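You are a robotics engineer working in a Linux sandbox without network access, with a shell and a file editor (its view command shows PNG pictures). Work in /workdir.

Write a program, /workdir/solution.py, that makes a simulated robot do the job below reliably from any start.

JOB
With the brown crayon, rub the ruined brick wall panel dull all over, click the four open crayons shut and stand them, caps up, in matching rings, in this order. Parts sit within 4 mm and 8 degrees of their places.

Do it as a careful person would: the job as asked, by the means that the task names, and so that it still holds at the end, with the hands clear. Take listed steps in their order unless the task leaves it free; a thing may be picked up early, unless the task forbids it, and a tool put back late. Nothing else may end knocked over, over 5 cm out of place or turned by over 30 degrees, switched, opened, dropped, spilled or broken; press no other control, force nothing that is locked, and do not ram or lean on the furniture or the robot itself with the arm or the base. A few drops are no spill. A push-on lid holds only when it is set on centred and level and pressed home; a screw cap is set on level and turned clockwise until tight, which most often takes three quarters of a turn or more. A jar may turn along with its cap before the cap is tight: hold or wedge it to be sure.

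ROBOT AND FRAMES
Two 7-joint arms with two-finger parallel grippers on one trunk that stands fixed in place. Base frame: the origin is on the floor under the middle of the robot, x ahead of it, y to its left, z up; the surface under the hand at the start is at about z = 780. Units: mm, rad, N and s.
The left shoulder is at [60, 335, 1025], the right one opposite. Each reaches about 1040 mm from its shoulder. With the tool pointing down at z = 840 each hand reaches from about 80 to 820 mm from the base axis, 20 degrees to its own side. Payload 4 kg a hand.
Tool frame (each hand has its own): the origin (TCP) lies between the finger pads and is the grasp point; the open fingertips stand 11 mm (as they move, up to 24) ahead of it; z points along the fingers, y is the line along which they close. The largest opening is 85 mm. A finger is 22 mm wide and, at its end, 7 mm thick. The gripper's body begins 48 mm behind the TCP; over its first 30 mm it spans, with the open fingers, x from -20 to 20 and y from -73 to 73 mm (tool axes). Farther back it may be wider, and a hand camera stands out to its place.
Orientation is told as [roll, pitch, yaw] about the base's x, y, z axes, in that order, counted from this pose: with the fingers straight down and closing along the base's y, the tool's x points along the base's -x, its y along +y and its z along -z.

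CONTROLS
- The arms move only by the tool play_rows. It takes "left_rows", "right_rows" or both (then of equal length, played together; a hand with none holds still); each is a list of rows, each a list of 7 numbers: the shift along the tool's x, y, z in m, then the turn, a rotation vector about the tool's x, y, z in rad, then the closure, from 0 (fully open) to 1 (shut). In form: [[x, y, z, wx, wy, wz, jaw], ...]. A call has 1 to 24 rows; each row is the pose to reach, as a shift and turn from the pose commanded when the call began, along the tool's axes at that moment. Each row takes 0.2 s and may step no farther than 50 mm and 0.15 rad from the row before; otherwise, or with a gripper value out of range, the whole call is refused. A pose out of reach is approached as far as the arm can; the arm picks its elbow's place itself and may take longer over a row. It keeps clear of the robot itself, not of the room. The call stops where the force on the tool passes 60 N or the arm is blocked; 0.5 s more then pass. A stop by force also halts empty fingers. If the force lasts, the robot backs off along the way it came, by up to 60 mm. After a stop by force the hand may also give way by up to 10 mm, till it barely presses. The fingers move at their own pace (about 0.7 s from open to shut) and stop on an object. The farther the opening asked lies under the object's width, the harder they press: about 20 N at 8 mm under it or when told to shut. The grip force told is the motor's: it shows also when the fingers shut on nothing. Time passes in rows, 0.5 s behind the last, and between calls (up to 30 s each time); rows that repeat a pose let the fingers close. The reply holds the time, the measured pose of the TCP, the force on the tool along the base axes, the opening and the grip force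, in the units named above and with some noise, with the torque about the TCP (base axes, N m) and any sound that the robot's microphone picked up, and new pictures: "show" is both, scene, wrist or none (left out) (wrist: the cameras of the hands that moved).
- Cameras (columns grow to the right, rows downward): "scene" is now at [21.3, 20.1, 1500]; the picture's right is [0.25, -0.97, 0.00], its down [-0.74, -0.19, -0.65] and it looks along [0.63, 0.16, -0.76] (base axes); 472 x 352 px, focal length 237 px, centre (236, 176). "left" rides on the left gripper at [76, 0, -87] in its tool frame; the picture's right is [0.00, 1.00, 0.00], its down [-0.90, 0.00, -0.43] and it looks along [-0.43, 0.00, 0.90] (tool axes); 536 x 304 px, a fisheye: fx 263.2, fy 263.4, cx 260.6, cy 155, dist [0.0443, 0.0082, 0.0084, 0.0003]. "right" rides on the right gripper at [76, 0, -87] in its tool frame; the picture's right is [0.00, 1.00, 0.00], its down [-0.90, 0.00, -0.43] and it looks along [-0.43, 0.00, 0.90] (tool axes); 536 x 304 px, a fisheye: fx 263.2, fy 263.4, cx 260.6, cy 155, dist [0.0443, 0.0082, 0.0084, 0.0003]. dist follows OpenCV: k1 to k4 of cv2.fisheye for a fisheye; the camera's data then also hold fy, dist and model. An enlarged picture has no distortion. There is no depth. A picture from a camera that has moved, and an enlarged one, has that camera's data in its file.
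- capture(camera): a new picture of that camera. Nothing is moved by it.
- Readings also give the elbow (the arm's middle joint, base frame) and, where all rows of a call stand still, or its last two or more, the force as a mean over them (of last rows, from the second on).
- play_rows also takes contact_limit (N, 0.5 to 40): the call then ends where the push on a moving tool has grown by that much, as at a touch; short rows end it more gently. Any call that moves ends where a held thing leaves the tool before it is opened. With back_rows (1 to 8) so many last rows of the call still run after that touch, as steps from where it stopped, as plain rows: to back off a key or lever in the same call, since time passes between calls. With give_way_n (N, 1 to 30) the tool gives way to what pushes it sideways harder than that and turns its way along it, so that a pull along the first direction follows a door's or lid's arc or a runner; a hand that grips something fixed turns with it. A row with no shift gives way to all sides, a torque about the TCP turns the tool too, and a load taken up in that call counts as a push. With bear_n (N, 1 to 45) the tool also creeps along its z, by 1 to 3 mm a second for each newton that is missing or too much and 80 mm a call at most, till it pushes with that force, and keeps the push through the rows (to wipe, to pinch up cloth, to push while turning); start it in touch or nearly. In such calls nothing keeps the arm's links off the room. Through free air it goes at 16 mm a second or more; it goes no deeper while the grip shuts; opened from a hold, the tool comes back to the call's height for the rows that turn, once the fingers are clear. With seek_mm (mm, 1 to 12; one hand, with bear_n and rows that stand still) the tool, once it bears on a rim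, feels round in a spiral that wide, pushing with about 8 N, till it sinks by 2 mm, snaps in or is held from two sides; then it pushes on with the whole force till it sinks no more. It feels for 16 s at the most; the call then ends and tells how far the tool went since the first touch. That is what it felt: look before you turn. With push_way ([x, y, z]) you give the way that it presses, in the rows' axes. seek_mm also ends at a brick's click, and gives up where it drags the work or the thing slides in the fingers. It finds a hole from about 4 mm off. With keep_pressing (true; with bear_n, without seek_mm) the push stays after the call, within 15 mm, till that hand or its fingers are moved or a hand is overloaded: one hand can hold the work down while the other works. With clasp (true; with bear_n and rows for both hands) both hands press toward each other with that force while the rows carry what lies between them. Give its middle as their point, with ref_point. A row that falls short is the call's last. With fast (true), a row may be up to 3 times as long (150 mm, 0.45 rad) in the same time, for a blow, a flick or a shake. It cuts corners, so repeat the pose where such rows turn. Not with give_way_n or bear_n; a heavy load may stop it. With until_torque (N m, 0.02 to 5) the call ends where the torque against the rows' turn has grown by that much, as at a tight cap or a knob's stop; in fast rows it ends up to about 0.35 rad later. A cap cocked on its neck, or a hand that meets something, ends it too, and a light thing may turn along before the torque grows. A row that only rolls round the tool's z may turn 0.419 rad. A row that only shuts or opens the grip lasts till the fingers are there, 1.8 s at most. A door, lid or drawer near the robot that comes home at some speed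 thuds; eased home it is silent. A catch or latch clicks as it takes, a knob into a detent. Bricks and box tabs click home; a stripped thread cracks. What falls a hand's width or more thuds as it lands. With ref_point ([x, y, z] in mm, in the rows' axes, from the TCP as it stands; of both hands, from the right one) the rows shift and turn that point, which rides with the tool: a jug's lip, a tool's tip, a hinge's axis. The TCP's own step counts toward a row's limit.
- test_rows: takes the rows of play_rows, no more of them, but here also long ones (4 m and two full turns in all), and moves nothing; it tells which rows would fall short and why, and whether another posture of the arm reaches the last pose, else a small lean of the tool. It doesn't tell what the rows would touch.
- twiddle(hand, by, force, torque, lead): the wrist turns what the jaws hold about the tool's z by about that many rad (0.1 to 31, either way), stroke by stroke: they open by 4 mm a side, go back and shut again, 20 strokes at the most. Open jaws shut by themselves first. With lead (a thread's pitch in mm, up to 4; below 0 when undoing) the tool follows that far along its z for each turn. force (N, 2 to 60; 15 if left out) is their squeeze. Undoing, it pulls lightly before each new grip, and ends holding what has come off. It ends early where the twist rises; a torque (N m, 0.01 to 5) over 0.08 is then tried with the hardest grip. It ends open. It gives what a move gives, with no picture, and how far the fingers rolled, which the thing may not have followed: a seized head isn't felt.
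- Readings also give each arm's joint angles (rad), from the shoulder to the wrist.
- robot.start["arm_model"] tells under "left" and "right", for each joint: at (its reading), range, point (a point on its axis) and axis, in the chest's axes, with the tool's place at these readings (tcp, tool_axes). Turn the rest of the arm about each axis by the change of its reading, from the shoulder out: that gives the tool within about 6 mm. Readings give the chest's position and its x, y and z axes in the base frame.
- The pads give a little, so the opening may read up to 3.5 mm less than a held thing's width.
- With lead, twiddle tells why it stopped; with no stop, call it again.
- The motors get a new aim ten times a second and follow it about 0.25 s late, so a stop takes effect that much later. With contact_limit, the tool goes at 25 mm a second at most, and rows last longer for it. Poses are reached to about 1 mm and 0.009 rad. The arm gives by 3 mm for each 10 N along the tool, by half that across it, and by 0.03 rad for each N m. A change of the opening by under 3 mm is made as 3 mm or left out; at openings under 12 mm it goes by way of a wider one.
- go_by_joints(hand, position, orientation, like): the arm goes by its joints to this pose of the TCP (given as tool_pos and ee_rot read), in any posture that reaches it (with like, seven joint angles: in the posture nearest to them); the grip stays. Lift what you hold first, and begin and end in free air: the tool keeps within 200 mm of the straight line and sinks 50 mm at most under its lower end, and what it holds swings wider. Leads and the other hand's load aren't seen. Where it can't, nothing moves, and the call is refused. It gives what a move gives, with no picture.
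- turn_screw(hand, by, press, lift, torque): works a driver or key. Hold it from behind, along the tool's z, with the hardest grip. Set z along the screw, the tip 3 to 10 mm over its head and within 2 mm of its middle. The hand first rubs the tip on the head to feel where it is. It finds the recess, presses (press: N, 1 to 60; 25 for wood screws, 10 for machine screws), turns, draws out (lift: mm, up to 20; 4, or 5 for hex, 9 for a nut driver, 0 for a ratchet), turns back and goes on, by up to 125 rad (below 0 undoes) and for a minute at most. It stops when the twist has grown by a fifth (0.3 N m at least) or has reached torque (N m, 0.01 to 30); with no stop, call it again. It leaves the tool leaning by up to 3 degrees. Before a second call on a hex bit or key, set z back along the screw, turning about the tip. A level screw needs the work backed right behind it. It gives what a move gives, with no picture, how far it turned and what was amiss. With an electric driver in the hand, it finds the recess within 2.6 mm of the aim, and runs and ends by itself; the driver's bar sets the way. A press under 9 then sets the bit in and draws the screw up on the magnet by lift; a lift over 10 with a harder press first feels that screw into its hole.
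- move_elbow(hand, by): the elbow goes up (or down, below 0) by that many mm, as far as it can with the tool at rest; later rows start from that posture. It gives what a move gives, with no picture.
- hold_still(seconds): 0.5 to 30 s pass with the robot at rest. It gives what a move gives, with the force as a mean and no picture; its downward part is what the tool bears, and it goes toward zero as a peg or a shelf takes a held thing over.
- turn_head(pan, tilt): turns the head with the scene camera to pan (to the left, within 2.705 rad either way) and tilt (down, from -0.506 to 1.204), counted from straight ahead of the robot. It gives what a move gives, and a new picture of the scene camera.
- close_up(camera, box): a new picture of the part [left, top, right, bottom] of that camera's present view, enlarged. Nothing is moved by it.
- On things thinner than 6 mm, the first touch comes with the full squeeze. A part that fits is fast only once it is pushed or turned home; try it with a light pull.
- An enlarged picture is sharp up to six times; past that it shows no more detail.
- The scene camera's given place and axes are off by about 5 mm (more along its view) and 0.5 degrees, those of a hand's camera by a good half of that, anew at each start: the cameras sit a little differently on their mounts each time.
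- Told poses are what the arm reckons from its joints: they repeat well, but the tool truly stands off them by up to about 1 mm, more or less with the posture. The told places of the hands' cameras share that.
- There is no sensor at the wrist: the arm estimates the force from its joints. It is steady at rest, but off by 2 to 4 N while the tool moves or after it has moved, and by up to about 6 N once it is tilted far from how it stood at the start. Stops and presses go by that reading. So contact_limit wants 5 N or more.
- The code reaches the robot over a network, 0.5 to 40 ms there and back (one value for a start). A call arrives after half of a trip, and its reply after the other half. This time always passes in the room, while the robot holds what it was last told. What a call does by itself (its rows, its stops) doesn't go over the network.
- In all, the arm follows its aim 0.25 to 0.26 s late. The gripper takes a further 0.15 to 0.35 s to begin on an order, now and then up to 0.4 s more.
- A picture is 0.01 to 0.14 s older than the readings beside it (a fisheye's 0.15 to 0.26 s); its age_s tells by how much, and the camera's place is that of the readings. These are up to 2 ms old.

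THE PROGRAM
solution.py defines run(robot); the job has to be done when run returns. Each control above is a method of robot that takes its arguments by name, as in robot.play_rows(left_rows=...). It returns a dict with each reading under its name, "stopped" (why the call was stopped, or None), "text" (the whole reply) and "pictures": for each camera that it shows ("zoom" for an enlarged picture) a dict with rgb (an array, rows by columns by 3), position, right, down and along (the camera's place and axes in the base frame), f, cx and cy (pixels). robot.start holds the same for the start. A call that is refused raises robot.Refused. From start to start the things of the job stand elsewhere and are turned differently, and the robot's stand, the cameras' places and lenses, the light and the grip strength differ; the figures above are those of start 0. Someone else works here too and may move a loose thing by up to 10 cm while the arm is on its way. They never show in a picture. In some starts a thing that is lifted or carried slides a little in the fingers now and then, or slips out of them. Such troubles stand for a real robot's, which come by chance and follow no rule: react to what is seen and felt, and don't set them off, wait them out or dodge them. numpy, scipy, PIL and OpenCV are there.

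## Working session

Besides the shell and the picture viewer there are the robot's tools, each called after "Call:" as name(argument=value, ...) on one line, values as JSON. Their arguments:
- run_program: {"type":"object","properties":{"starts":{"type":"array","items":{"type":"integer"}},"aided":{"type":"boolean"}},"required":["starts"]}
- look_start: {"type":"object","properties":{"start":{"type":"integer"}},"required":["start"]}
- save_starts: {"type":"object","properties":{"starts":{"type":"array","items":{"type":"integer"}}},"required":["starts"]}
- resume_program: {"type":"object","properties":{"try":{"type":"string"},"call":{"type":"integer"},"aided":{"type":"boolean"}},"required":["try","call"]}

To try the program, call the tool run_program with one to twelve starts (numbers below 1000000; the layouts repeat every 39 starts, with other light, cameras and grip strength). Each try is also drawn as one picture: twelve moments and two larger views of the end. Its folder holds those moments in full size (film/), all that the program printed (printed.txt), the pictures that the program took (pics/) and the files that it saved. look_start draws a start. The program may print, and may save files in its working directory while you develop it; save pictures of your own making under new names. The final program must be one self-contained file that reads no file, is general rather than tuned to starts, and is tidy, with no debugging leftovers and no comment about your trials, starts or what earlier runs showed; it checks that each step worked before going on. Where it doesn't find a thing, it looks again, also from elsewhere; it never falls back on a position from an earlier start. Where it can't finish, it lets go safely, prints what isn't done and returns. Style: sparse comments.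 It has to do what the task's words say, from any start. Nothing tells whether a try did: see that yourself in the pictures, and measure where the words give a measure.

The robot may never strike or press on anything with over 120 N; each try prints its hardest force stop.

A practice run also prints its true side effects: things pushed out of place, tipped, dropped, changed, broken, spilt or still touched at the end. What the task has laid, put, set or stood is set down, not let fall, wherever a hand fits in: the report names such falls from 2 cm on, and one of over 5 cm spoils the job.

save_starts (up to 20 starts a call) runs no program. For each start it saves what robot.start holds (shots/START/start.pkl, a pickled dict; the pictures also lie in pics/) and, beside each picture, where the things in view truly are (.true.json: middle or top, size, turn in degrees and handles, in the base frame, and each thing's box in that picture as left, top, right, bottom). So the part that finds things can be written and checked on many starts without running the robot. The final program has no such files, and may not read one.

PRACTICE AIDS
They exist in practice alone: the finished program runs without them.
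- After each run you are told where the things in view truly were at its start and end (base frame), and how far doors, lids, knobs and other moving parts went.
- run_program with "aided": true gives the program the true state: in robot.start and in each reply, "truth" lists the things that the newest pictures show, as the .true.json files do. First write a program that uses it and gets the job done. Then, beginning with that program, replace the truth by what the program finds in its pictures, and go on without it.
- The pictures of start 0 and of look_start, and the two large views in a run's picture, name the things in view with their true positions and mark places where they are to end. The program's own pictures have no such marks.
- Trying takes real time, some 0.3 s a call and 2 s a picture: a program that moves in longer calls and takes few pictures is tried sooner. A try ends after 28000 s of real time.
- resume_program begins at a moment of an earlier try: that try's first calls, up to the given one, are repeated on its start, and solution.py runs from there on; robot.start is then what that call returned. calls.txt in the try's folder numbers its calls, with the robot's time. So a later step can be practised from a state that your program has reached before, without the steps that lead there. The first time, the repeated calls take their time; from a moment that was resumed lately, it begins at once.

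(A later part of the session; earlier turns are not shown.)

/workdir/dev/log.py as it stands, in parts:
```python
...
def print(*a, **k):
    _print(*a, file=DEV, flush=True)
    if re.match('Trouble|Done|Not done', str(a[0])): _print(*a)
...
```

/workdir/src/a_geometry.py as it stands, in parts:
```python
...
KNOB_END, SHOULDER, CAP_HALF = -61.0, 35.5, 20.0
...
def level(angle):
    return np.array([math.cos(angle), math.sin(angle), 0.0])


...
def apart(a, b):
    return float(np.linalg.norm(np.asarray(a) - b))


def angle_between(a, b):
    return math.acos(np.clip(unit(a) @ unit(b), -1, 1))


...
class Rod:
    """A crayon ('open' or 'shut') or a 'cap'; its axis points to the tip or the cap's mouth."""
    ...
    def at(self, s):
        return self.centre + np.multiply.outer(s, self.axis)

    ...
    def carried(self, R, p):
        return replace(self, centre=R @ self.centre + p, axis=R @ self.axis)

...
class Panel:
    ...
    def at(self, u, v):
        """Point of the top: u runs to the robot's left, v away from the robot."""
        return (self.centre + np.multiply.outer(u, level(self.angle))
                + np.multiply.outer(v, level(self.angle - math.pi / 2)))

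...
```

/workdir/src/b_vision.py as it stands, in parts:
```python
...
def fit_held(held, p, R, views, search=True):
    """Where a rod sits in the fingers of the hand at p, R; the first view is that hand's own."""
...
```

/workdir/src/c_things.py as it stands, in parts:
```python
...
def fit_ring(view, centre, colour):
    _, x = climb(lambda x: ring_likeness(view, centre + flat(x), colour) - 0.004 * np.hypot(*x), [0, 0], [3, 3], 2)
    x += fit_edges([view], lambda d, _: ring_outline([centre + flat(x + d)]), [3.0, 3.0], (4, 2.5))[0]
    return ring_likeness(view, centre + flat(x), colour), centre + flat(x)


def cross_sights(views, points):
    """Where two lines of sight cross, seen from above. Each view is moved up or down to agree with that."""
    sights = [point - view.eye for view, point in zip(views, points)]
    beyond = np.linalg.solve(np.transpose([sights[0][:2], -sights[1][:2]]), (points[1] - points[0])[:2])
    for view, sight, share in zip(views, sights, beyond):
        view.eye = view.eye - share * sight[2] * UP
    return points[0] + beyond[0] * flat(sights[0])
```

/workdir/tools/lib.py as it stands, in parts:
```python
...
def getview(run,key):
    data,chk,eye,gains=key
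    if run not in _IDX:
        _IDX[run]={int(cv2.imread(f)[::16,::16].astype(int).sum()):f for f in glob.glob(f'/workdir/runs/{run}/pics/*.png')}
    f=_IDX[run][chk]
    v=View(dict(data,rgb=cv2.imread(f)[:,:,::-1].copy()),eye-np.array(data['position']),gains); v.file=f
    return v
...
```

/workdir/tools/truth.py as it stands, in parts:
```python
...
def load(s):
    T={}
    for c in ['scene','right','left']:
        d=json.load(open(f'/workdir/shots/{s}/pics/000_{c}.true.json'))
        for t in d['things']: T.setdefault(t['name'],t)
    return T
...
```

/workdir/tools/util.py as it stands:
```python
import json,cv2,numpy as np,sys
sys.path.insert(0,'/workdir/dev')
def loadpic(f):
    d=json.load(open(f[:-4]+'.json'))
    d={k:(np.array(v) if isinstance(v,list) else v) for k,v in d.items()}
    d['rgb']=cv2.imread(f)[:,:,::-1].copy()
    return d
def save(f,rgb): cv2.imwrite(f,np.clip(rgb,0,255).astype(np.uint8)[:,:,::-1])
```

```bash
cd /workdir && sed -n 1,200p runs/030_start100/dev.txt | cut -c1-200
```

```text
[1 4s] joints right [-0.8  0.6 -1.5  1.5  0.6  1.6  2.5] -> [-0.2  0.1 -0.2  1.7  0.   1.4  2.2]
[3 7s] calib left [-0.6 -2.8  1.8] q [ 0.2  0.3 -0.5  2.2  0.2  0.7  2.1]
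[9 21s] calib right [ 0.1 -1.   0.6] q [ 0.3  0.3 -0.4  2.2  0.2  0.7  2.2]
[17 35s] note stand  [711.6 145.  834. ]  err [1.6 0. ]
[18 35s] note panel  [715.4 -94.1 793. ] 75.9 err [2.4 0.9]
[19 35s] note brown crayon open [ 581.1 -155.8  793.5] 51 err [-2.  -1.8  0.5] axerr [ 0.  -0.2 -0. ]
[20 35s] note green crayon open [550.4 115.  793.5] -90 err [-0.4  0.   0.5] axerr [-0.3 -0.   0. ]
[21 35s] note red crayon open [606.5 115.2 793.5] -90 err [-1.5  0.2  0.5] axerr [-0. -0.  0.]
[24 35s] note green cap cap [566.5 -10.5 793.5] -91 err [-1.5 -0.5  0.5] tilt 90/90 yaw 90.0
[25 35s] note red cap cap [681.   39.8 793.5] -89 err [-1.  -0.3  0.5] tilt 90/90 yaw 90.0
[30 72s] note brown cap cap [ 684.  -240.2  806. ] UP err [-2.  -3.5 -0. ] tilt 0/0 yaw -90.0
[31 72s] note yellow cap cap [ 755.2 -210.5  793.5] -90 err [-2.4 -4.7  0.5] tilt 90/90 yaw 90.0
[40 104s] note yellow crayon open [ 830.7 -220.   793.5] -90 err [-3.  -4.8  0.5] axerr [-0. -0.  0.]
[40 104s] == rub right
[46 116s] look right brown crayon True sc 0.94 [ 580.2 -156.2  793.5] 51 err [-1.   2.3 -0.4] axerr [-0.1 -0.3 -0.1]
[50 123s]   feel right True short [0.  0.6 7.7] z 810.6 F [ 1.5 -1.1 -0.4] [ 1.3 -1.2  0.9] 
[53 126s] took right brown crayon roll 0.0 gap 14.4 41.6 [-18.4  -0.    7. ] [ 7.  -0.   7.1] q [-0.6  1.1 -1.1  2.  -1.  -0.3  2.1]
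[58 137s] look left panel True sc 0.95 [714.4 -94.3 793. ] 75.9 err [1.4 0.7]
[61 144s]   feel left True short [-0.3  0.3 10.3] z 817.6 F [ 1.4  0.2 -0.5] [0.  1.4 1.7] 
[63 145s] stays True [715.7 -91.6 793. ] 75.7 err [1.7 3.4]
[69 154s] idle 1.325
[69 154s]   q [ 0.1  1.3 -0.4  0.7 -0.5  1.1  1.6] [ 0.9  0.7  0.7  2.   0.6 -0.2  2.1]
[70 154s]    held brown crayon n1 sc 0.73 prior-true [-2.6  0.8  0.4 -0.  -0.7] fit-true [-1.9  0.9  0.4 -2.5 -0.2] 28.0
[72 156s]   feel right True short [-0.2 -0.2 26.7] z 858.2 F [ 1.1 -0.5  1.8] [ 1.8 -0.4  2. ] 
[86 211s]   bear 817.5/14 858.3/5 858.2/4 858.3/5 858.1/5 858.1/3 858.3/3 858.2/5 858.2/5 858.2/5 858.3/4 858.2/4 858.3/5 858.2/5 858.2/4
[88 213s] stays True [715.2 -94.8 793. ] 76.1 err [1.2 1.2]
[88 213s]   q [ 0.1  1.3 -0.4  0.7 -0.5  1.1  1.6] [ 0.7  0.7  0.5  1.8  0.8 -0.1  1.9]
[89 213s]    held brown crayon n1 sc 0.66 prior-true [-2.8  0.7  1.3  0.3  0.2] fit-true [-1.8  1.2  1.2  1.1  0.4] 28.0
[91 215s]   feel right True short [ 0.4  0.5 26.6] z 858.1 F [ 1.8 -1.2  1.6] [ 1.7 -1.7  2.8] 
[105 270s]   bear 858.2/5 858.2/5 858.0/5 858.3/5 858.2/5 858.2/5 858.1/6 858.0/5 858.1/4 857.9/5 858.2/5 857.8/4 858.0/3 858.0/4
[107 271s] stays True [715.3 -95.1 793. ] 76.0 err [1.3 0.9]
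[107 271s]   q [ 0.1  1.3 -0.4  0.7 -0.5  1.1  1.6] [ 0.7  0.8  0.6  1.8  0.9 -0.2  1.8]
[108 271s]    held brown crayon n1 sc 0.61 prior-true [-3.6  0.9  0.2  0.3  0.5] fit-true [-2.8  1.   0.4  1.6  0.3] 27.8
[110 275s]   feel right True short [ 0.9 -0.1 26.3] z 857.8 F [ 1.8 -2.   1.2] [ 1.8 -1.6  0.9] 
[124 330s]   bear 857.9/6 857.8/4 858.1/5 857.9/5 858.0/5 858.0/6 857.7/5 857.8/5 858.2/4 857.9/4 857.9/3 857.7/5 858.1/4 857.6/5
[126 331s] stays True [715.4 -95.6 793. ] 76.0 err [1.4 0.4]
[127 332s] == lay right
[132 347s]    held brown crayon n1 sc 1.00 prior-true [-2.3  0.2  0.3  0.6 -0.1] fit-true [-0.9 -0.7  0.3  1.3 -0.2] 27.8
[134 350s]   feel right True short [-0.5  0.6 14.7] z 805.1 F [-2.3  0.3 -3.3] [-2.5 -0.5 -2.8] 
[138 354s] == rub left
[144 366s] look left brown crayon True sc 0.88 [368.9  49.8 787.5] 180 err [-0.3 -0.2 -1. ] axerr [-0.   0.2 -0. ]
[148 373s]   feel left True short [-0.2 -0.3  7.4] z 804.3 F [ 3.2  0.3 -1.8] [4.1 0.4 1. ] 
[151 376s] took left brown crayon roll 0.0 gap 14.4 41.9 [-18.7   0.    6.6] [7.1 0.  7.1] q [ 0.2  1.1 -0.6  1.3  0.1  1.5  2.4]
[156 388s] look right panel True sc 0.94 [714.4 -97.7 793. ] 75.7 err [ 0.4 -1.7]
[159 395s]   feel right True short [-0.4 -0.2 10.1] z 817.4 F [ 0.2 -0.7  0.2] [ 0.1 -1.5  0.6] 
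[161 396s] stays True [715.8 -96.9 793. ] 75.8 err [ 0.8 -1.9]
[167 405s] idle -2.975
[167 405s]   q [ 0.5  0.7  0.   1.7  0.7 -0.1  2.5] [-0.3  1.  -0.5  1.5 -0.8  0.5  1.9]
[168 405s]    held brown crayon n1 sc 0.83 prior-true [-1.   0.6 -0.5 -0.1 -0. ] fit-true [-1.1  1.  -0.4 -2.1 -0.4] 27.8
[170 407s]   feel left True short [ 0.4 -0.2 24.1] z 855.1 F [-0.2 -2.2 -3.2] [ 0.5  0.3 -4.6] 
[184 462s]   bear 817.4/15 855.1/-1 855.4/2 855.2/0 855.3/2 855.3/3 855.5/1 855.1/0 855.3/2 855.1/2 855.1/0 855.1/1 855.5/2 855.3/1 855.2/1
[186 463s] stays True [715.9 -96.8 793. ] 75.9 err [ 0.9 -1.8]
[186 463s]   q [ 0.3  0.9 -0.3  1.4  0.9  0.1  2.4] [-0.3  1.  -0.5  1.5 -0.8  0.5  1.9]
[187 463s]    held brown crayon n1 sc 0.75 prior-true [-2.   0.1  0.7 -0.1 -0. ] fit-true [-1.6  0.1 -0.1 -1.4 -0.2] 27.8
[189 467s]   feel left True short [ 0.8 -0.  24.6] z 855.6 F [-0.2 -3.7 -2.4] [-1.3 -0.8 -3.5] 
[203 521s]   bear 855.3/2 855.2/3 855.5/-1 855.4/0 855.2/1 855.1/-0 855.2/1 855.3/2 855.5/0 855.3/2 855.3/2 855.4/-1 855.2/1 855.1/2
[205 522s] stays True [716.  -96.9 793. ] 75.9 err [ 1.  -1.9]
[205 522s]   q [ 0.3  0.9 -0.3  1.4  1.1  0.2  2.3] [-0.3  1.  -0.5  1.5 -0.8  0.5  1.9]
[206 522s]    held brown crayon n1 sc 0.70 prior-true [-0.9 -0.8 -0.3 -0.1 -0.3] fit-true [-1.7 -0.8 -0.4 -1.5 -0.5] 27.8
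[208 526s]   feel left True short [ 0.4 -0.3 24.1] z 855.1 F [ 0.4 -1.  -4.2] [ 0.5 -0.4 -1.4] 
[222 580s]   bear 855.0/-0 855.1/1 855.0/2 855.4/0 855.1/1 855.0/1 855.2/1 855.1/-1 855.1/0 855.0/1 854.9/1 855.0/-1 855.0/2 855.0/2
[224 581s] stays True [715.9 -96.9 793. ] 75.9 err [ 0.9 -1.9]
[225 583s] == lay left
[230 596s]    held brown crayon n1 sc 1.00 prior-true [ -1.6  -0.7  -5.6  -0.2 -16.5] fit-true [ -1.5  -1.5  -5.6  -0.2 -16.8] 27.7
[232 599s]   feel left True short [ 0.3 -0.  15.1] z 805.6 F [2.9 1.5 0.9] [2.3 0.2 0.6] 
[236 604s] == cap brown
[243 615s] look right brown cap True sc 0.82 [ 682.5 -241.8  806. ] UP err [-2.8  1.3 -0. ] tilt 0/0 yaw -90.0
[248 623s]   feel right False short [ 0.1 -0.  -0.6] z 824.4 F [ 1.8 -0.1  1.4] [0.8 0.1 1.2] 
[250 626s] took right brown cap roll 0.0 gap 14.8 41.7 [ 4.9 -0.  19.8] [ 6.4 -0.   7.7] q [0.6 0.9 0.2 1.3 0.7 1.  1.2]
[256 637s] look left brown crayon True sc 0.93 [368.9  49.8 787.5] -180 err [ 0.1 -0.2 -0.5] axerr [ 0.  -0.2  0. ]
[260 643s]   feel left True short [-0.7  0.5  7.6] z 803.6 F [ 1.3  0.  -2.8] [ 0.5 -0.1  0.5] 
[263 647s] took left brown crayon roll 0.0 gap 14.0 41.9 [-8.7  0.  17.2] [10. -0. -0.] q [ 0.2  0.7 -0.8  1.9  0.7  0.8  1.8]
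[267 658s]    held brown crayon n1 sc 0.96 prior-true [ 0.5 -0.3 -0.8 -0.2  0.3] fit-true [ 1.  -0.9 -0.7  0.6  0.8] 27.7
[268 658s]    held brown cap n1 sc 1.00 prior-true [ 0.9  3.5  1.6  0.1 -0. ] fit-true [-0.2  3.2  1.7 -0.2  0.1] 27.7
[273 662s]    held brown crayon n2 sc 0.79 prior-true [ 0.2 -1.4  0.1  0.7  0.9] fit-true [ 0.6 -2.1 -0.1  0.6  0.7] 27.7
[273 662s]    held brown cap n2 sc 0.72 prior-true [-0.9  3.4  1.7  0.2 -0.1] fit-true [-0.2  0.5  1.7  0.9 -0.3] 27.7
[276 665s]    held brown crayon n2 sc 0.83 prior-true [ 0.6 -1.5 -0.8  0.5  0.6] fit-true [ 0.9 -1.7 -0.8  0.1  0.6] 27.7
[276 665s]    held brown cap n2 sc 0.71 prior-true [ 0.2  0.4  2.   0.5 -0.2] fit-true [ 0.5 -0.1  2.  -0.2  0.1] 27.7
[279 668s]   q [ 0.4  1.3 -0.5  0.8 -0.1  1.9  0.9] [-0.8  1.2 -1.2  2.4 -0.6 -0.2  2.6]
[280 670s]   feel right False short [-0.3  0.3 -0.2] z 840.6 F [-0.6 -0.8 -1.2] [ 0.9 -1.6 -1. ] mouth 45.8 FL [ 1.2  1.  -0.3]
[281 672s]   feel right False short [ 0.4 -0.7 -0.4] z 840.3 F [ 0.9 -1.6 -1. ] [ 1.1 -3.3 -0.5] mouth 34.5 FL [ 2.5  0.1 -0.4]
[282 673s] heard snap
[282 673s]   feel right True short [  0.8 -20.8  -0.4] z 839.7 F [ 1.1 -3.3 -0.5] [ 1.8 -1.4 -2.7] mouth 33.3 FL [ 0.5  2.5 -0.3]
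[285 677s] == lay left
[291 692s]    held brown crayon n1 sc 0.93 prior-true [ 1.7 -1.5  0.8  0.4  0.6] fit-true [-0.3 -0.3  0.   2.2  0.3] 27.7
[293 695s]   feel left True short [-0.3 -0.3 15.5] z 805.9 F [ 0.3 -0.3 -1.6] [ 1.5 -0.3 -0.6] 
[297 700s] == cap yellow
[300 708s] noreach right hand would fall short: row 8, 9, 10, 11, 12 (row 8: joint 7 at its end (1 is at the shoulder); short by 19.0 mm and 1.763 rad; no clear posture 
[301 708s] noreach right hand would fall short: row 8, 9, 10, 11, 12 (row 8: joint 4 at its end (1 is at the shoulder); short by 6.0 mm and 0.0 rad; no clear posture rea
[302 708s] noreach right hand would fall short: row 8, 9, 10, 11, 12 (row 8: joint 7 at its end (1 is at the shoulder); short by 17.0 mm and 1.641 rad; no clear posture 
[303 708s] noreach right hand would fall short: row 9, 10, 11, 12 (row 9: joint 4 at its end (1 is at the shoulder); short by 25.0 mm and 0.035 rad; no clear posture rea
[304 708s] noreach right hand would fall short: row 8, 9, 10, 11, 12 (row 8: joint 7 at its end (1 is at the shoulder); short by 16.0 mm and 1.553 rad; another posture o
[308 715s] look right yellow crayon True sc 0.84 [ 826.4 -222.   793.5] -90 err [-2.   1.3  0.7] axerr [0.  0.2 0. ]
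[312 721s]   feel right True short [ 0.8 -0.1 12.2] z 813.9 F [0.6 0.2 0.5] [-1.1  0.4  1.1] 
[314 724s]   feel right True short [ 0.1  0.2 11.9] z 813.6 F [-0.4 -0.1  0.2] [-0.7  0.2  0.8] 
[317 727s] took right yellow crayon roll 0.17 gap 14.8 41.7 [-0.3 -0.  21.2] [-10.   -0.   -0.1] q [ 0.1  1.3 -0.3  0.3  0.3  1.4  1.4]
[317 727s] == lay right
[320 732s]    held yellow crayon n1 sc 0.87 prior-true [ 0.3 -0.3 -1.1 -0.1 -0.2] fit-true [-0.4 -0.4 -0.7 -1.3 -0.6] 
[322 735s]   feel right True short [ 0.3  0.4 14.4] z 809.2 F [-1.2  0.1 -0.2] [-0.5 -0.4  0.7] 
[331 746s] look right yellow cap True sc 0.98 [ 750.5 -209.2  793.5] -89 err [-0.7 -0.5  0.5] tilt 90/90 yaw 90.0
[335 752s]   feel right True short [-0.2 -0.1  9. ] z 811.0 F [-1.2  0.2  0.6] [-0.8 -1.1  1.3] 
[338 756s] took right yellow cap roll 0.0 gap 14.4 41.9 [ 7.8 -0.  18.6] [10.  -0.  -0.1] q [ 0.3  1.2  0.4  0.5 -0.3  1.5 -1.6]
[345 771s] look left yellow crayon True sc 0.88 [370.3  47.2 787.5] 180 err [-0.3 -0.8 -0.5] axerr [0. 0. 0.]
[349 778s]   feel left True short [-0.2  0.1  7.8] z 803.8 F [-0.3 -1.3 -0.7] [ 0.7  0.9 -0.1] 
[352 781s] took left yellow crayon roll 0.0 gap 14.4 41.6 [-8.   0.  17.1] [10.  -0.   0.1] q [ 0.4  0.6 -0.5  1.9  0.4  0.7  2. ]
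[356 790s]    held yellow crayon n1 sc 0.88 prior-true [ 0.5 -0.4  0.2  0.2  0.1] fit-true [ 0.3 -1.   0.6  0.5 -0.1] 
[357 790s]    held yellow cap n1 sc 0.69 prior-true [ 0.3  1.4  1.3  0.  -0. ] fit-true [-0.5  1.3  2.   0.   0.2] 
[363 795s]    held yellow crayon n2 sc 0.89 prior-true [-0.1 -1.1 -0.5  0.1  0.2] fit-true [ 0.4 -1.6 -0.7 -0.6  0.7] 
[363 795s]    held yellow cap n2 sc 0.50 prior-true [-1.   0.9  2.3  0.1 -0. ] fit-true [-0.1 -0.9  1.9  0.6 -0.5] 
[368 800s]    held yellow crayon n2 sc 0.88 prior-true [ 0.4 -1.6 -0.7 -0.6  0.7] fit-true [ 0.2 -1.9 -0.5  0.3  0.3] 
[368 800s]    held yellow cap n2 sc 0.55 prior-true [ 0.  -0.7  1.9  0.7 -0.3] fit-true [ 0.  -0.5  2.   1.2 -0.2] 
[371 804s]   q [ 0.4  1.2 -0.3  0.7 -0.2  1.9  0.9] [0.9 0.4 0.2 2.2 0.6 0.3 0.3]
[372 805s]   feel right False short [ 0.2  0.6 -1.1] z 850.5 F [ 0.8 -0.8  0.9] [ 0.5 -0.6  1.5] mouth 45.3 FL [ 2.1 -0.9 -0.9]
[373 806s]   feel right False short [ 0.2 -1.6  0.2] z 851.8 F [ 0.5 -0.6  1.5] [ 1.  -3.6  1.4] mouth 36.2 FL [ 2.2  3.5 -0.9]
[374 808s] heard snap
[374 808s]   feel right True short [  0.5 -20.6  -1. ] z 850.5 F [ 1.  -3.6  1.4] [ 0.9 -2.  -0.3] mouth 35.2 FL [2.  1.  1.2]
[377 812s] == lay left
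[383 825s]    held yellow crayon n1 sc 0.92 prior-true [ 0.5 -1.5  0.9  0.3 -0.1] fit-true [ 0.  -0.6 -0.3  1.5 -0. ] 
[385 828s]   feel left True short [-0.1 -0.1 15.7] z 805.9 F [ 1.  -1.6 -2.9] [ 0.2 -0.8 -1.3] 
[389 833s] == cap green
[391 833s] noreach right hand would fall short: row 8, 9, 10, 11, 12 (row 8: joint 6, 7 at its end (1 is at the shoulder); short by 7.0 mm and 0.733 rad; another posture
[392 833s] noreach right hand would fall short: row 8, 9, 10, 11, 12 (row 8: joint 6, 7 at its end (1 is at the shoulder); short by 7.0 mm and 0.733 rad; another posture
[396 839s] look right green cap True sc 0.97 [566.5 -11.8 793.5] -89 err [-1.7  1.5  0.5] tilt 90/90 yaw 90.0
[400 845s]   feel right True short [-0.2 -0.1  8.8] z 810.8 F [-0.1  0.   0.1] [-1.5 -0.3  1.3] 
[403 849s] took right green cap roll 0.0 gap 14.4 42.0 [ 0.   0.  18.2] [-10.  -0.   0.] q [ 0.5  0.9 -0.2  1.2  0.1  1.1  0.9]
[403 849s] == lay right
[406 854s]    held green cap n1 sc 0.90 prior-true [-0.2 -0.4 -0.7 -0.  -0. ] fit-true [ 1.1 -0.4 -0.3  0.   0.1] 
[408 856s]   feel right True short [-0.3 -0.6 13.3] z 805.0 F [-1.9 -1.4  0.8] [-1.2 -0.6  1.1] 
[417 871s] look right green cap True sc 0.96 [ 372.4 -130.2  787.5] -180 err [-1.4  0.8 -0.5] tilt 90/90 yaw -1.0
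[421 877s]   feel right True short [0.4 1.3 7.8] z 803.8 F [-0.5 -0.5  0.4] [-1.7 -1.   1.5] 
[424 881s] took right green cap roll 0.0 gap 14.4 41.6 [ 8.3 -0.  17.1] [10.  0.  0.] q [ 0.2  0.6 -0.5  2.   0.5  0.7  2.1]
[431 895s] look left green crayon True sc 0.87 [550.9 116.3 793.5] -90 err [-1.2 -0.9  0.5] axerr [ 0.  -0.2  0. ]
[435 902s]   feel left True short [ 0.8 -0.4  8.1] z 810.1 F [ 2.3 -0.7 -0.5] [-0.6  0.5  0.8] 
[438 905s] took left green crayon roll 0.0 gap 14.4 41.7 [-8.  0. 18.] [10.  0. -0.] q [ 0.3  0.8 -0.1  1.5  0.1  0.9  1. ]
[442 913s]    held green crayon n1 sc 0.96 prior-true [-1.5  0.4  0.3 -0.1 -0. ] fit-true [-0.1 -0.7  0.5  0.1  0.2] 
[443 913s]    held green cap n1 sc 0.90 prior-true [ 0.1 -0.4  1.3 -0.3  0.1] fit-true [-1.  -0.1  1.7  0.1  0.3] 
[447 916s]    held green crayon n2 sc 0.95 prior-true [ 0.1  0.2 -0.3  0.1  0.2] fit-true [ 1.1 -1.1 -0.6 -0.7  0.4] 
[447 916s]    held green cap n2 sc 0.69 prior-true [-0.4  0.5  2.1 -0.   0. ] fit-true [ 0.8 -0.2  2.1  0.1 -0.3] 
[450 919s]    held green crayon n2 sc 0.96 prior-true [ 1.1 -1.1 -0.6 -0.7  0.4] fit-true [ 0.7 -0.8 -0.2 -0.7 -0.2] 
[450 919s]    held green cap n2 sc 0.72 prior-true [ 0.  -0.4  1.7 -0.   0. ] fit-true [-0.2 -0.6  1.7  1.6  0.1] 
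[453 922s]   q [ 0.4  1.3 -0.3  0.7 -0.2  1.9  0.9] [1.  0.4 0.3 2.2 0.4 0.3 0.5]
[454 924s]   feel right False short [-0.2 -0.1  0.8] z 852.0 F [-0.1 -0.1  0.6] [ 0.4  0.2 -0.5] mouth 46.1 FL [3.  1.4 0.2]
[455 925s]   feel right False short [-0.1 -1.5 -1.1] z 850.1 F [ 0.4  0.2 -0.5] [ 0.  -3.2  1. ] mouth 35.9 FL [ 3.4  3.9 -0.5]
[456 926s] heard snap
[456 926s]   feel right True short [  1.1 -21.1  -0.9] z 849.0 F [ 0.  -3.2  1. ] [ 1.7 -2.  -0.5] mouth 34.5 FL [2.1 2.9 0.9]
[459 931s] == lay left
[465 944s]    held green crayon n1 sc 0.79 prior-true [ 0.3 -1.1 -0.2 -0.5 -0.2] fit-true [-0.5  0.3 -0.9  3.3 -0.1] 
[467 947s]   feel left True short [ 0.8 -0.  16.9] z 807.8 F [ 1.3  0.2 -2. ] [ 1.7 -0.3 -1.8] 
[471 951s] == cap red
[475 960s] noreach right hand would fall short: row 8, 9, 10, 11, 12 (row 8: joint 7 at its end (1 is at the shoulder); short by 13.0 mm and 1.169 rad; another posture o
[479 966s] look left red cap True sc 0.98 [681.2  40.  793.5] -89 err [ 0.  -1.3  0.5] tilt 90/90 yaw 90.0
[483 972s]   feel left True short [0.4 0.4 8.3] z 810.3 F [ 1.1  0.  -1.3] [0.8 0.6 1.6] 
[486 976s] took left red cap roll 0.0 gap 14.4 41.8 [ 0.4  0.  18. ] [10. -0.  0.] q [ 0.4  1.1  0.   0.7 -0.   1.4  1.1]
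[486 976s] == lay left
[489 981s]    held red cap n1 sc 0.99 prior-true [-1.1  0.  -0.8 -0.1 -0. ] fit-true [-1.5 -0.2 -0.9 -0.1  0. ] 
[491 984s]   feel left True short [ 0.   0.  13.7] z 805.0 F [ 2.3  0.2 -0.8] [ 1.6 -0.2 -1.9] 
[500 999s] look right red cap True sc 0.98 [ 371.1 -128.9  787.5] -179 err [-2.1  0.1 -0.5] tilt 90/90 yaw 0.0
[504 1006s]   feel right True short [-0.6  0.4  8.2] z 804.2 F [-1.4  0.4 -0.1] [-2.   0.3 -0.2] 
[507 1009s] took right red cap roll 0.0 gap 14.4 41.9 [ 7.6 -0.  17.5] [10. -0.  0.] q [ 0.3  0.5 -0.3  2.   0.3  0.6  2.3]
[513 1020s] look left red crayon True sc 0.88 [605.8 116.5 793.5] -90 err [-1.5 -0.8  0.5] axerr [ 0.  0. -0.]
[518 1028s]   feel left True short [ 0.  -0.3  8.2] z 810.2 F [ 2.1 -0.3 -1.6] [-1.1  1.   0.4] 
[521 1031s] took left red crayon roll 0.0 gap 14.0 41.9 [-8.   0.  17.9] [10.  0. -0.] q [ 0.4  0.9  0.   1.2 -0.   1.1  1.2]
[525 1039s]    held red crayon n1 sc 1.00 prior-true [-1.2  0.7 -0.3 -0.1  0.2] fit-true [-0.2 -0.2 -0.2  0.4  0.4] 
[526 1039s]    held red cap n1 sc 1.00 prior-true [ 0.9 -0.3  1.3 -0.2  0.1] fit-true [-0.4 -0.   1.7  0.2  0.2] 
[532 1044s]    held red crayon n2 sc 0.98 prior-true [ 0.1 -0.3 -0.1 -0.   0.2] fit-true [ 0.9 -2.1 -0.1 -0.2  0.3] 
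[532 1044s]    held red cap n2 sc 0.97 prior-true [-0.6  0.3  2.   0.4 -0.1] fit-true [ 0.8 -0.9  2.   0.6 -0.7] 
[537 1049s]    held red crayon n2 sc 0.98 prior-true [ 0.9 -2.1 -0.1 -0.2  0.3] fit-true [ 0.9 -1.4  0.3 -1.  -0.3] 
[537 1049s]    held red cap n2 sc 0.99 prior-true [ 0.4 -1.2  1.5  0.3 -0.1] fit-true [-0.2 -1.7  1.3  2.7 -0. ] 
[542 1052s]    held red crayon n2 sc 0.99 prior-true [ 0.9 -1.4  0.3 -1.  -0.3] fit-true [ 0.7 -1.8  0.4 -0.1 -0.4] 
[542 1052s]    held red cap n2 sc 0.99 prior-true [-0.6 -0.4  1.9 -1.3  0.5] fit-true [-0.7 -0.4  2.  -1.3  0.6] 
[546 1054s]    held red crayon n2 sc 0.99 prior-true [ 0.7 -1.8  0.4 -0.1 -0.4] fit-true [ 0.9 -1.9  0.4 -0.6 -0.5] 
[546 1054s]    held red cap n2 sc 0.98 prior-true [-0.2 -1.7  2.2  2.6 -1. ] fit-true [-0.2 -2.   2.5  3.4 -0.9] 
[549 1058s]   q [ 0.5  1.2 -0.2  0.7 -0.3  1.9  1. ] [1.  0.4 0.4 2.3 0.1 0.2 0.9]
[550 1059s]   feel right False short [-0.9  0.3 -0. ] z 851.0 F [ 0.8 -0.8  1.4] [ 0.9 -0.4  1.9] mouth 45.7 FL [ 1.5  2.4 -1.1]
[551 1060s]   feel right True short [ 0.2 -5.6 -0.4] z 850.5 F [ 0.9 -0.4  1.9] [-0.2 -0.4  0.5] mouth 42.7 FL [ 2.5  3.  -0.7]
[552 1062s]   feel right True short [  1.  -21.9  -0.4] z 849.9 F [-0.2 -0.4  0.5] [ 0.4 -2.  -0.7] mouth 42.4 FL [ 2.4  0.9 -0.3]
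[553 1064s]   feel right True short [  0.5 -31.6  -2.6] z 847.2 F [ 0.4 -2.  -0.7] [ 0.3 -2.9  0.1] mouth 42.0 FL [2.6 3.3 1.7]
[558 1068s]    held red crayon n2 sc 0.99 prior-true [ 0.9 -1.5  0.5  1.9  0.8] fit-true [ 0.7 -1.3 -0.   2.3  1.7] 
[558 1068s]    held red cap n2 sc 0.98 prior-true [-0.3 -1.4  2.7  3.3 -1.1] fit-true [-0.1 -1.6  2.5  4.  -1.3] 
[561 1071s]    held red crayon n2 sc 0.99 prior-true [ 0.7 -1.3  0.   2.3  1.7] fit-true [ 0.5 -1.4  0.1  2.4  1.4] 
[561 1071s]    held red cap n2 sc 0.99 prior-true [ 0.2 -1.8  2.1  3.5 -1.2] fit-true [ 0.1 -1.2  2.1  1.7 -0.9] 
[562 1072s]   q [ 0.5  1.2 -0.2  0.7 -0.3  1.9  1. ] [1.  0.4 0.4 2.2 0.  0.2 0.8]
[563 1074s]   feel right False short [ 0.5 -0.2 -0.4] z 844.4 F [-0.1 -1.1  0. ] [-0.2 -1.2  0.8] mouth 46.2 FL [ 2.8  0.5 -0.8]
[564 1075s]   feel right False short [-0.  -1.4 -0.2] z 845.2 F [-0.2 -1.2  0.8] [ 0.3 -2.9  0.7] mouth 36.5 FL [ 1.5  4.3 -0.7]
[565 1077s] heard snap
[565 1077s]   feel right True short [  0.  -20.5  -2.3] z 844.1 F [ 0.3 -2.9  0.7] [ 1.3 -0.5 -1.4] mouth 35.3 FL [1.7 1.1 0.8]
[568 1081s] == lay left
[574 1094s]    held red crayon n1 sc 0.95 prior-true [ 0.5 -2.4 -0.6  0.6 -0. ] fit-true [-0.2 -0.5 -1.2  4.  -0.1] 
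[576 1097s]   feel left True short [ 0.5 -0.3 17.5] z 808.4 F [ 2.  -0.2 -2.6] [ 1.2 -0.9 -0.6] 
[580 1101s] == stand_up green
[586 1112s] look left green crayon True sc 0.81 [380.3 180.7 787.5] 46 err [-0.1 -1.1 -0.8] axerr [ 0.2 -0.1  0.2]
[590 1119s]   feel left True short [ 0.2 -0.1  7.4] z 804.3 F [3.1 0.5 1. ] [2.9 0.  0.4] 
[593 1123s] took left green crayon roll 0.0 gap 14.4 41.9 [ 3.5 -0.  28.8] [-7.   0.  -7.1] q [-0.3  0.9 -0.4  1.7 -0.3  1.2  2.5]
[597 1129s]   q [-0.3  0.9 -0.4  1.7 -0.3  1.2  2.5] [ 0.2  1.  -0.1  0.5 -0.3  1.4  2.9]
   ring green n1 sc 1.00 [739.  172.7] d [2.5 2.6] err [4.  2.7]
   ring green n2 sc 0.95 [738.  169.6] d [-1.  -3.1] err [ 3.  -0.4]
[602 1135s]    held green crayon n2 sc 0.63 prior-true [ 0.3  0.5 -0.2 -0.1 -0.2] fit-true [ 1.7 -1.7 -0.5  0.4 -0.2] 
   ring green n2 sc 0.73 [737.4 168.7] d [-0.6 -0.9] err [ 2.4 -1.3]
[605 1138s]    held green crayon n2 sc 0.86 prior-true [ 2.  -2.1 -0.7  0.6 -0.1] fit-true [ 1.8 -0.9 -0.9  0.7 -0.4] 
[607 1142s]   feel left True short [-0.3  0.5 33.4] z 898.2 F [ 0.8 -0.4 -3.2] [-1.  -0.5 -4.8] 
```

```bash
cd /workdir && ls runs/030_start103/pics | sed -n 1,60p | tr '\n' ' '; cat tools/mont.py; sed -n 186,212p runs/030_start103/calls.txt | cut -c1-120
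```

```text
000_left.json 000_left.png 000_right.json 000_right.png 000_scene.json 000_scene.png 004_zoom.json 004_zoom.png 008_left.json 008_left.png 012_zoom.json 012_zoom.png 016_right.json 016_right.png 022_left.json 022_left.png 023_zoom.json 023_zoom.png 024_zoom.json 024_zoom.png 025_zoom.json 025_zoom.png 026_zoom.json 026_zoom.png 028_zoom.json 028_zoom.png 030_zoom.json 030_zoom.png 031_zoom.json 031_zoom.png 033_zoom.json 033_zoom.png 034_zoom.json 034_zoom.png 035_zoom.json 035_zoom.png 036_zoom.json 036_zoom.png 042_right.json 042_right.png 043_zoom.json 043_zoom.png 044_zoom.json 044_zoom.png 045_zoom.json 045_zoom.png 052_left.json 052_left.png 058_right.json 058_right.png 059_zoom.json 059_zoom.png 066_zoom.json 066_zoom.png 081_zoom.json 081_zoom.png 087_left.json 087_left.png 095_zoom.json 095_zoom.png import sys,cv2,numpy as np
out=sys.argv[1]; cols=int(sys.argv[2]); sc=float(sys.argv[3]); fs=sys.argv[4:]
ims=[cv2.imread(f) for f in fs]
ims=[cv2.resize(i,None,fx=sc,fy=sc,interpolation=cv2.INTER_CUBIC if sc>1 else cv2.INTER_AREA) for i in ims]
H=max(i.shape[0] for i in ims);W=max(i.shape[1] for i in ims)
rows=(len(ims)+cols-1)//cols
M=np.zeros((H*rows,W*cols,3),np.uint8)
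for k,i in enumerate(ims):
    y,x=k//cols*H,k%cols*W
    M[y:y+i.shape[0],x:x+i.shape[1]]=i
    cv2.putText(M,fs[k].split('/')[-1][:-4],(x+3,y+14),0,0.45,(0,255,255),1)
cv2.imwrite(out,M)
186 454.3 s play_rows
187 458.2 s play_rows
188 462.1 s play_rows
189 463.0 s play_rows
190 463.1 s capture
191 463.1 s close_up
192 464.3 s play_rows
193 465.8 s play_rows
194 469.7 s play_rows
195 473.6 s play_rows
196 477.5 s play_rows
197 481.4 s play_rows
198 485.4 s play_rows
199 489.3 s play_rows
200 493.2 s play_rows
201 497.1 s play_rows
202 501.0 s play_rows
203 504.9 s play_rows
204 508.8 s play_rows
205 512.7 s play_rows
206 516.6 s play_rows
207 520.5 s play_rows
208 521.6 s play_rows
209 521.6 s capture
210 521.7 s close_up
211 523.1 s play_rows
212 524.7 s play_rows
```

```bash
cd /workdir && ls runs/030_start103/pics | grep png | sed -n 28,50p | tr '\n' ' '; P=runs/030_start103/pics; python3 tools/mont.py view/m.png 3 1 $(ls $P/*_left.png $P/*_right.png | sort | awk -F/ '{n=substr($NF,1,3)+0; if (n>80 && n<300) print}' | head -9)
```

```text
081_zoom.png 087_left.png 095_zoom.png 118_left.png 119_zoom.png 141_left.png 142_zoom.png 164_left.png 170_zoom.png 183_zoom.png 198_zoom.png 203_right.png 210_zoom.png 231_right.png 232_zoom.png 252_right.png 253_zoom.png 273_zoom.png 284_zoom.png 297_zoom.png 302_right.png 310_zoom.png 329_right.png 
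```

View /workdir/view/m.png

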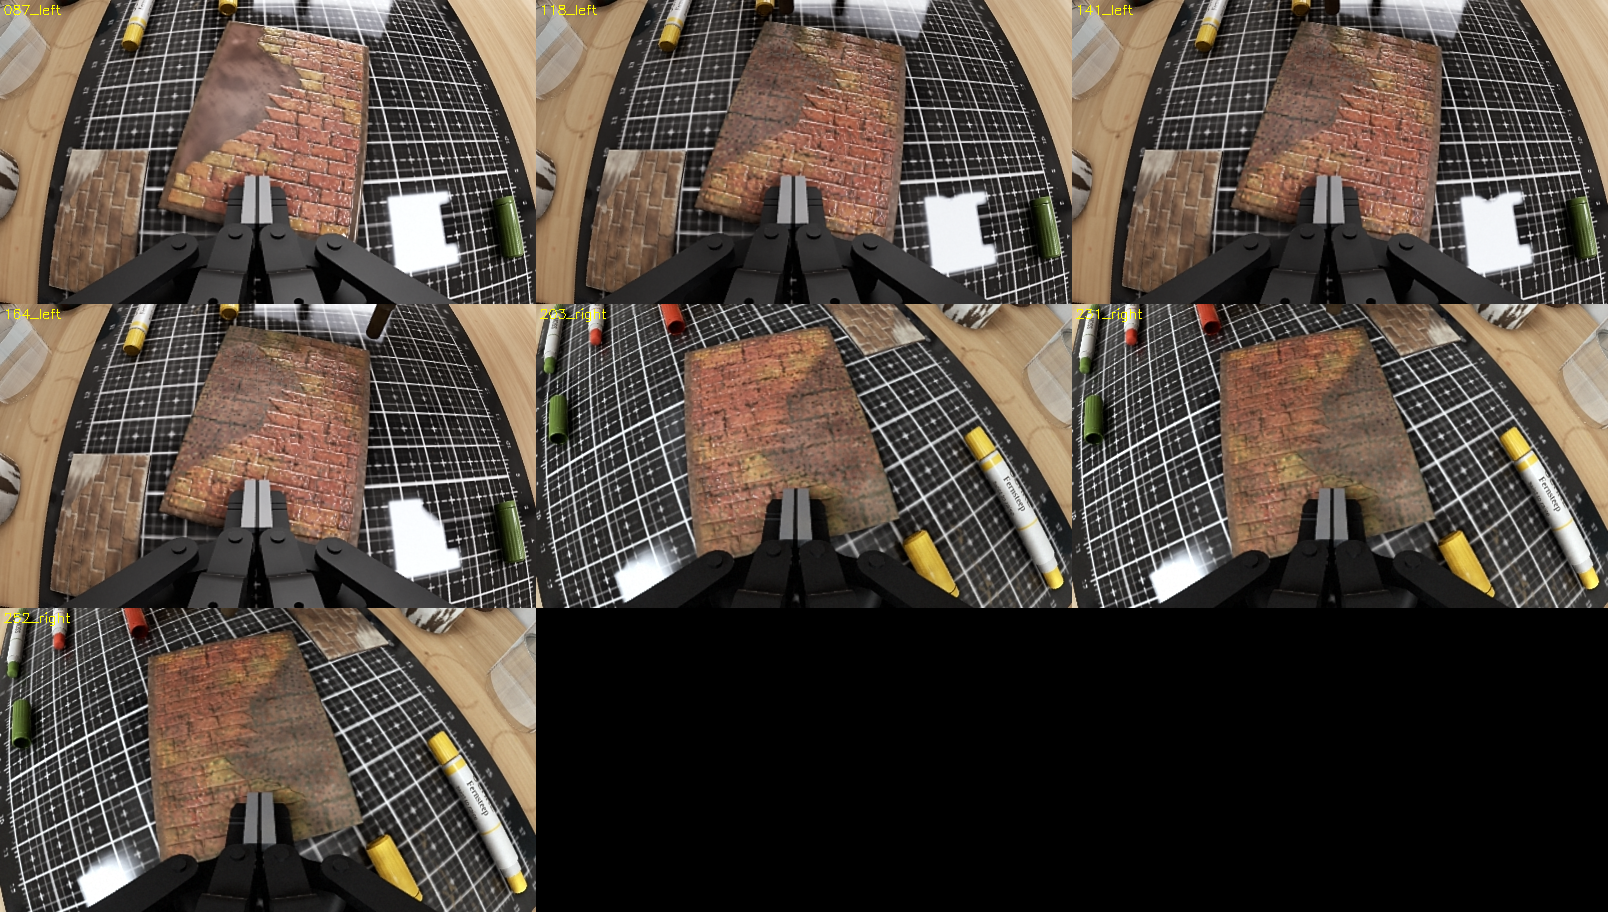

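```bash
cd /workdir && cat > tools/evr2.py <<'EOF'
exec(open('/workdir/tools/lib.py').read())
from multiprocessing import Pool
def one(run):
    out=[]; last=None
    L=pickle.load(open(f'/workdir/runs/{run}/log.pkl','rb'))
    for a,b in zip(L,L[1:]):
        if a[0]=='ring' and len(a[1])==2 and b[0]=='held' and b[6] and a[4] and b[7]==a[5]:
            _,keys,centre,colour,T,n=a; _,h,p,R,_,search,true,_=b
            rings=[np.array(T['centre'])+35.36*level(math.radians(T['yaw']+45+90*k)) for k in range(4)]
            tr=min(rings,key=lambda r:apart(r[:2],centre[:2])); tk=Rod(**true).carried(R,p).at(KNOB_END)
            views=[getview(run,k) for k in keys]
            sc,pts=zip(*(fit_ring(v,centre,colour) for v in views)); z=[v.eye[2] for v in views]; ring=cross_sights(views,pts); s=min(sc); dz=np.array([v.eye[2] for v in views])-z
            prior=Rod(**h) if search else last
            hs,held=fit_held(prior,p,R,views,search)
            hs2,held2=fit_held(prior,p,R,views,True) if not search else (hs,held)
            last=held
            res=[]
            for q,H in ((hs,held),(hs2,held2)):
                k=H.carried(R,p); res+=[s,q,*((k.at(KNOB_END)-ring)-(tk-tr))[:2],57.3*angle_between(H.axis,true['axis'])]
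            out.append((run,n,colour,search,*res,*dz))
    return out
runs=sorted(d.split('/')[-1] for d in glob.glob('/workdir/runs/030_*')+glob.glob('/workdir/runs/026_*') if '104' not in d)
with Pool(2) as P: out=sum(P.map(one,runs),[])
A=np.array([o[4:] for o in out]); S=np.array([o[3] for o in out])
for name,m in (('search',S),('refine',~S)):
  for k in (0,5): print(name,k,m.sum(),'min ring',A[m,k].min().round(2),'min held',A[m,k+1].min().round(2),'mean',A[m,k+2:k+4].mean(0),'sd',A[m,k+2:k+4].std(0),'max',np.hypot(*A[m,k+2:k+4].T).max().round(1),'ang',A[m,k+4].mean().round(1),A[m,k+4].max().round(1))
print('dz',A[:,10:].mean(0),A[:,10:].std(0))
for o in out:
    if max(np.hypot(*o[6:8]),np.hypot(*o[11:13]))>2.3 or min(o[4],o[9],o[5],o[10])<0.6: print(*o[:4],np.round(o[4:],1))
EOF
time python3 tools/evr2.py
```

```text
search 0 83 min ring 0.89 min held 0.78 mean [-0.17 -0.24] sd [0.49 0.57] max 2.0 ang 0.6 1.8
search 5 83 min ring 0.89 min held 0.78 mean [-0.17 -0.24] sd [0.49 0.57] max 2.0 ang 0.6 1.8
refine 0 86 min ring 0.79 min held 0.79 mean [-0.31 -0.12] sd [0.49 0.53] max 2.0 ang 0.5 1.8
refine 5 86 min ring 0.79 min held 0.79 mean [-0.29 -0.11] sd [0.46 0.53] max 2.0 ang 0.5 2.0
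dz [-1.33 -1.05] [1.19 1.31]
real	2m56.654s
user	5m23.545s
sys	0m2.278s
```

```bash
cd /workdir && for r in runs/030_*; do echo -n "$r: "; awk '/== stand_up/{s=1} s&&/feel left/{match($0,/z [0-9.]+/); z=substr($0,RSTART+2,RLENGTH-2); if (z>830) printf "%s ", z} /standing/{printf "| "}' $r/dev.txt; echo; done; echo; for r in runs/030_*; do echo -n "$r: "; grep -o "mouth [0-9.]*\|heard snap" $r/dev.txt | sed 's/mouth //; s/heard snap/*/' | tr '\n' ' '; echo; done
```

```text
runs/030_start100: 898.2 879.0 | 879.0 | 878.8 | 879.0 | 
runs/030_start101: 913.4 879.3 | 879.7 | 879.8 | 879.9 | 
runs/030_start102: 880.1 | 879.7 | 899.3 879.6 | 879.5 | 
runs/030_start103: 878.2 | 880.2 | 898.1 878.8 | 877.2 | 
runs/030_start104: 878.3 | | 
runs/030_start105: 878.0 | 897.5 878.7 | 898.4 878.7 | 877.8 | 
runs/030_start106: 879.4 | 898.5 878.8 | 878.8 | 878.5 | 
runs/030_start107: 896.7 877.4 | 896.7 877.5 | 877.0 | 877.7 | 
runs/030_start108: 879.3 | 878.8 | 879.2 | 878.6 | 
runs/030_start109: 878.5 | 880.3 | 878.5 | 878.9 | 
runs/030_start50: 878.2 | 879.3 | 879.6 | 879.4 | 
runs/030_start57: 878.9 | 878.3 | 898.1 878.3 | 879.0 | 

runs/030_start100: 45.8 34.5 * 33.3 45.3 36.2 * 35.2 46.1 35.9 * 34.5 45.7 42.7 42.4 42.0 46.2 36.5 * 35.3 
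runs/030_start101: 45.3 36.1 * 34.8 45.9 35.9 * 35.1 46.2 36.9 * 35.5 46.9 37.0 * 35.5 
runs/030_start102: 45.9 35.3 * 34.4 46.5 36.4 * 35.0 45.9 36.3 * 34.9 45.9 36.6 * 35.2 
runs/030_start103: 45.4 35.3 * 34.1 45.6 42.9 * 36.3 45.8 35.4 * 33.8 45.5 35.1 * 33.6 
runs/030_start104: 45.4 36.4 * 35.1 52.9 52.3 52.8 52.2 13.7 45.9 42.6 * 35.3 45.6 36.9 * 35.9 45.7 42.7 * 35.7 
runs/030_start105: 46.4 35.1 * 33.9 46.0 36.6 * 35.5 46.7 36.7 * 35.2 46.2 36.0 * 34.9 
runs/030_start106: 46.3 35.0 * 34.2 46.1 36.4 * 35.3 46.6 36.3 * 35.4 45.6 42.8 * 35.2 
runs/030_start107: 46.5 35.8 * 34.5 46.2 36.0 * 35.1 45.4 35.2 * 33.8 46.4 36.5 * 35.3 
runs/030_start108: 46.1 35.2 * 33.8 45.3 34.8 * 33.4 45.6 35.8 * 34.6 46.3 34.2 * 33.2 
runs/030_start109: 45.6 35.2 * 34.6 46.4 36.2 * 35.2 45.3 36.7 * 35.1 46.0 36.9 * 35.4 
runs/030_start50: 45.6 34.8 * 33.7 45.8 35.9 * 35.0 45.5 35.8 * 34.4 45.5 36.2 * 35.1 
runs/030_start57: 45.8 41.4 * 34.5 46.0 36.2 * 35.3 46.0 36.1 * 34.9 46.5 35.9 * 34.5 
```

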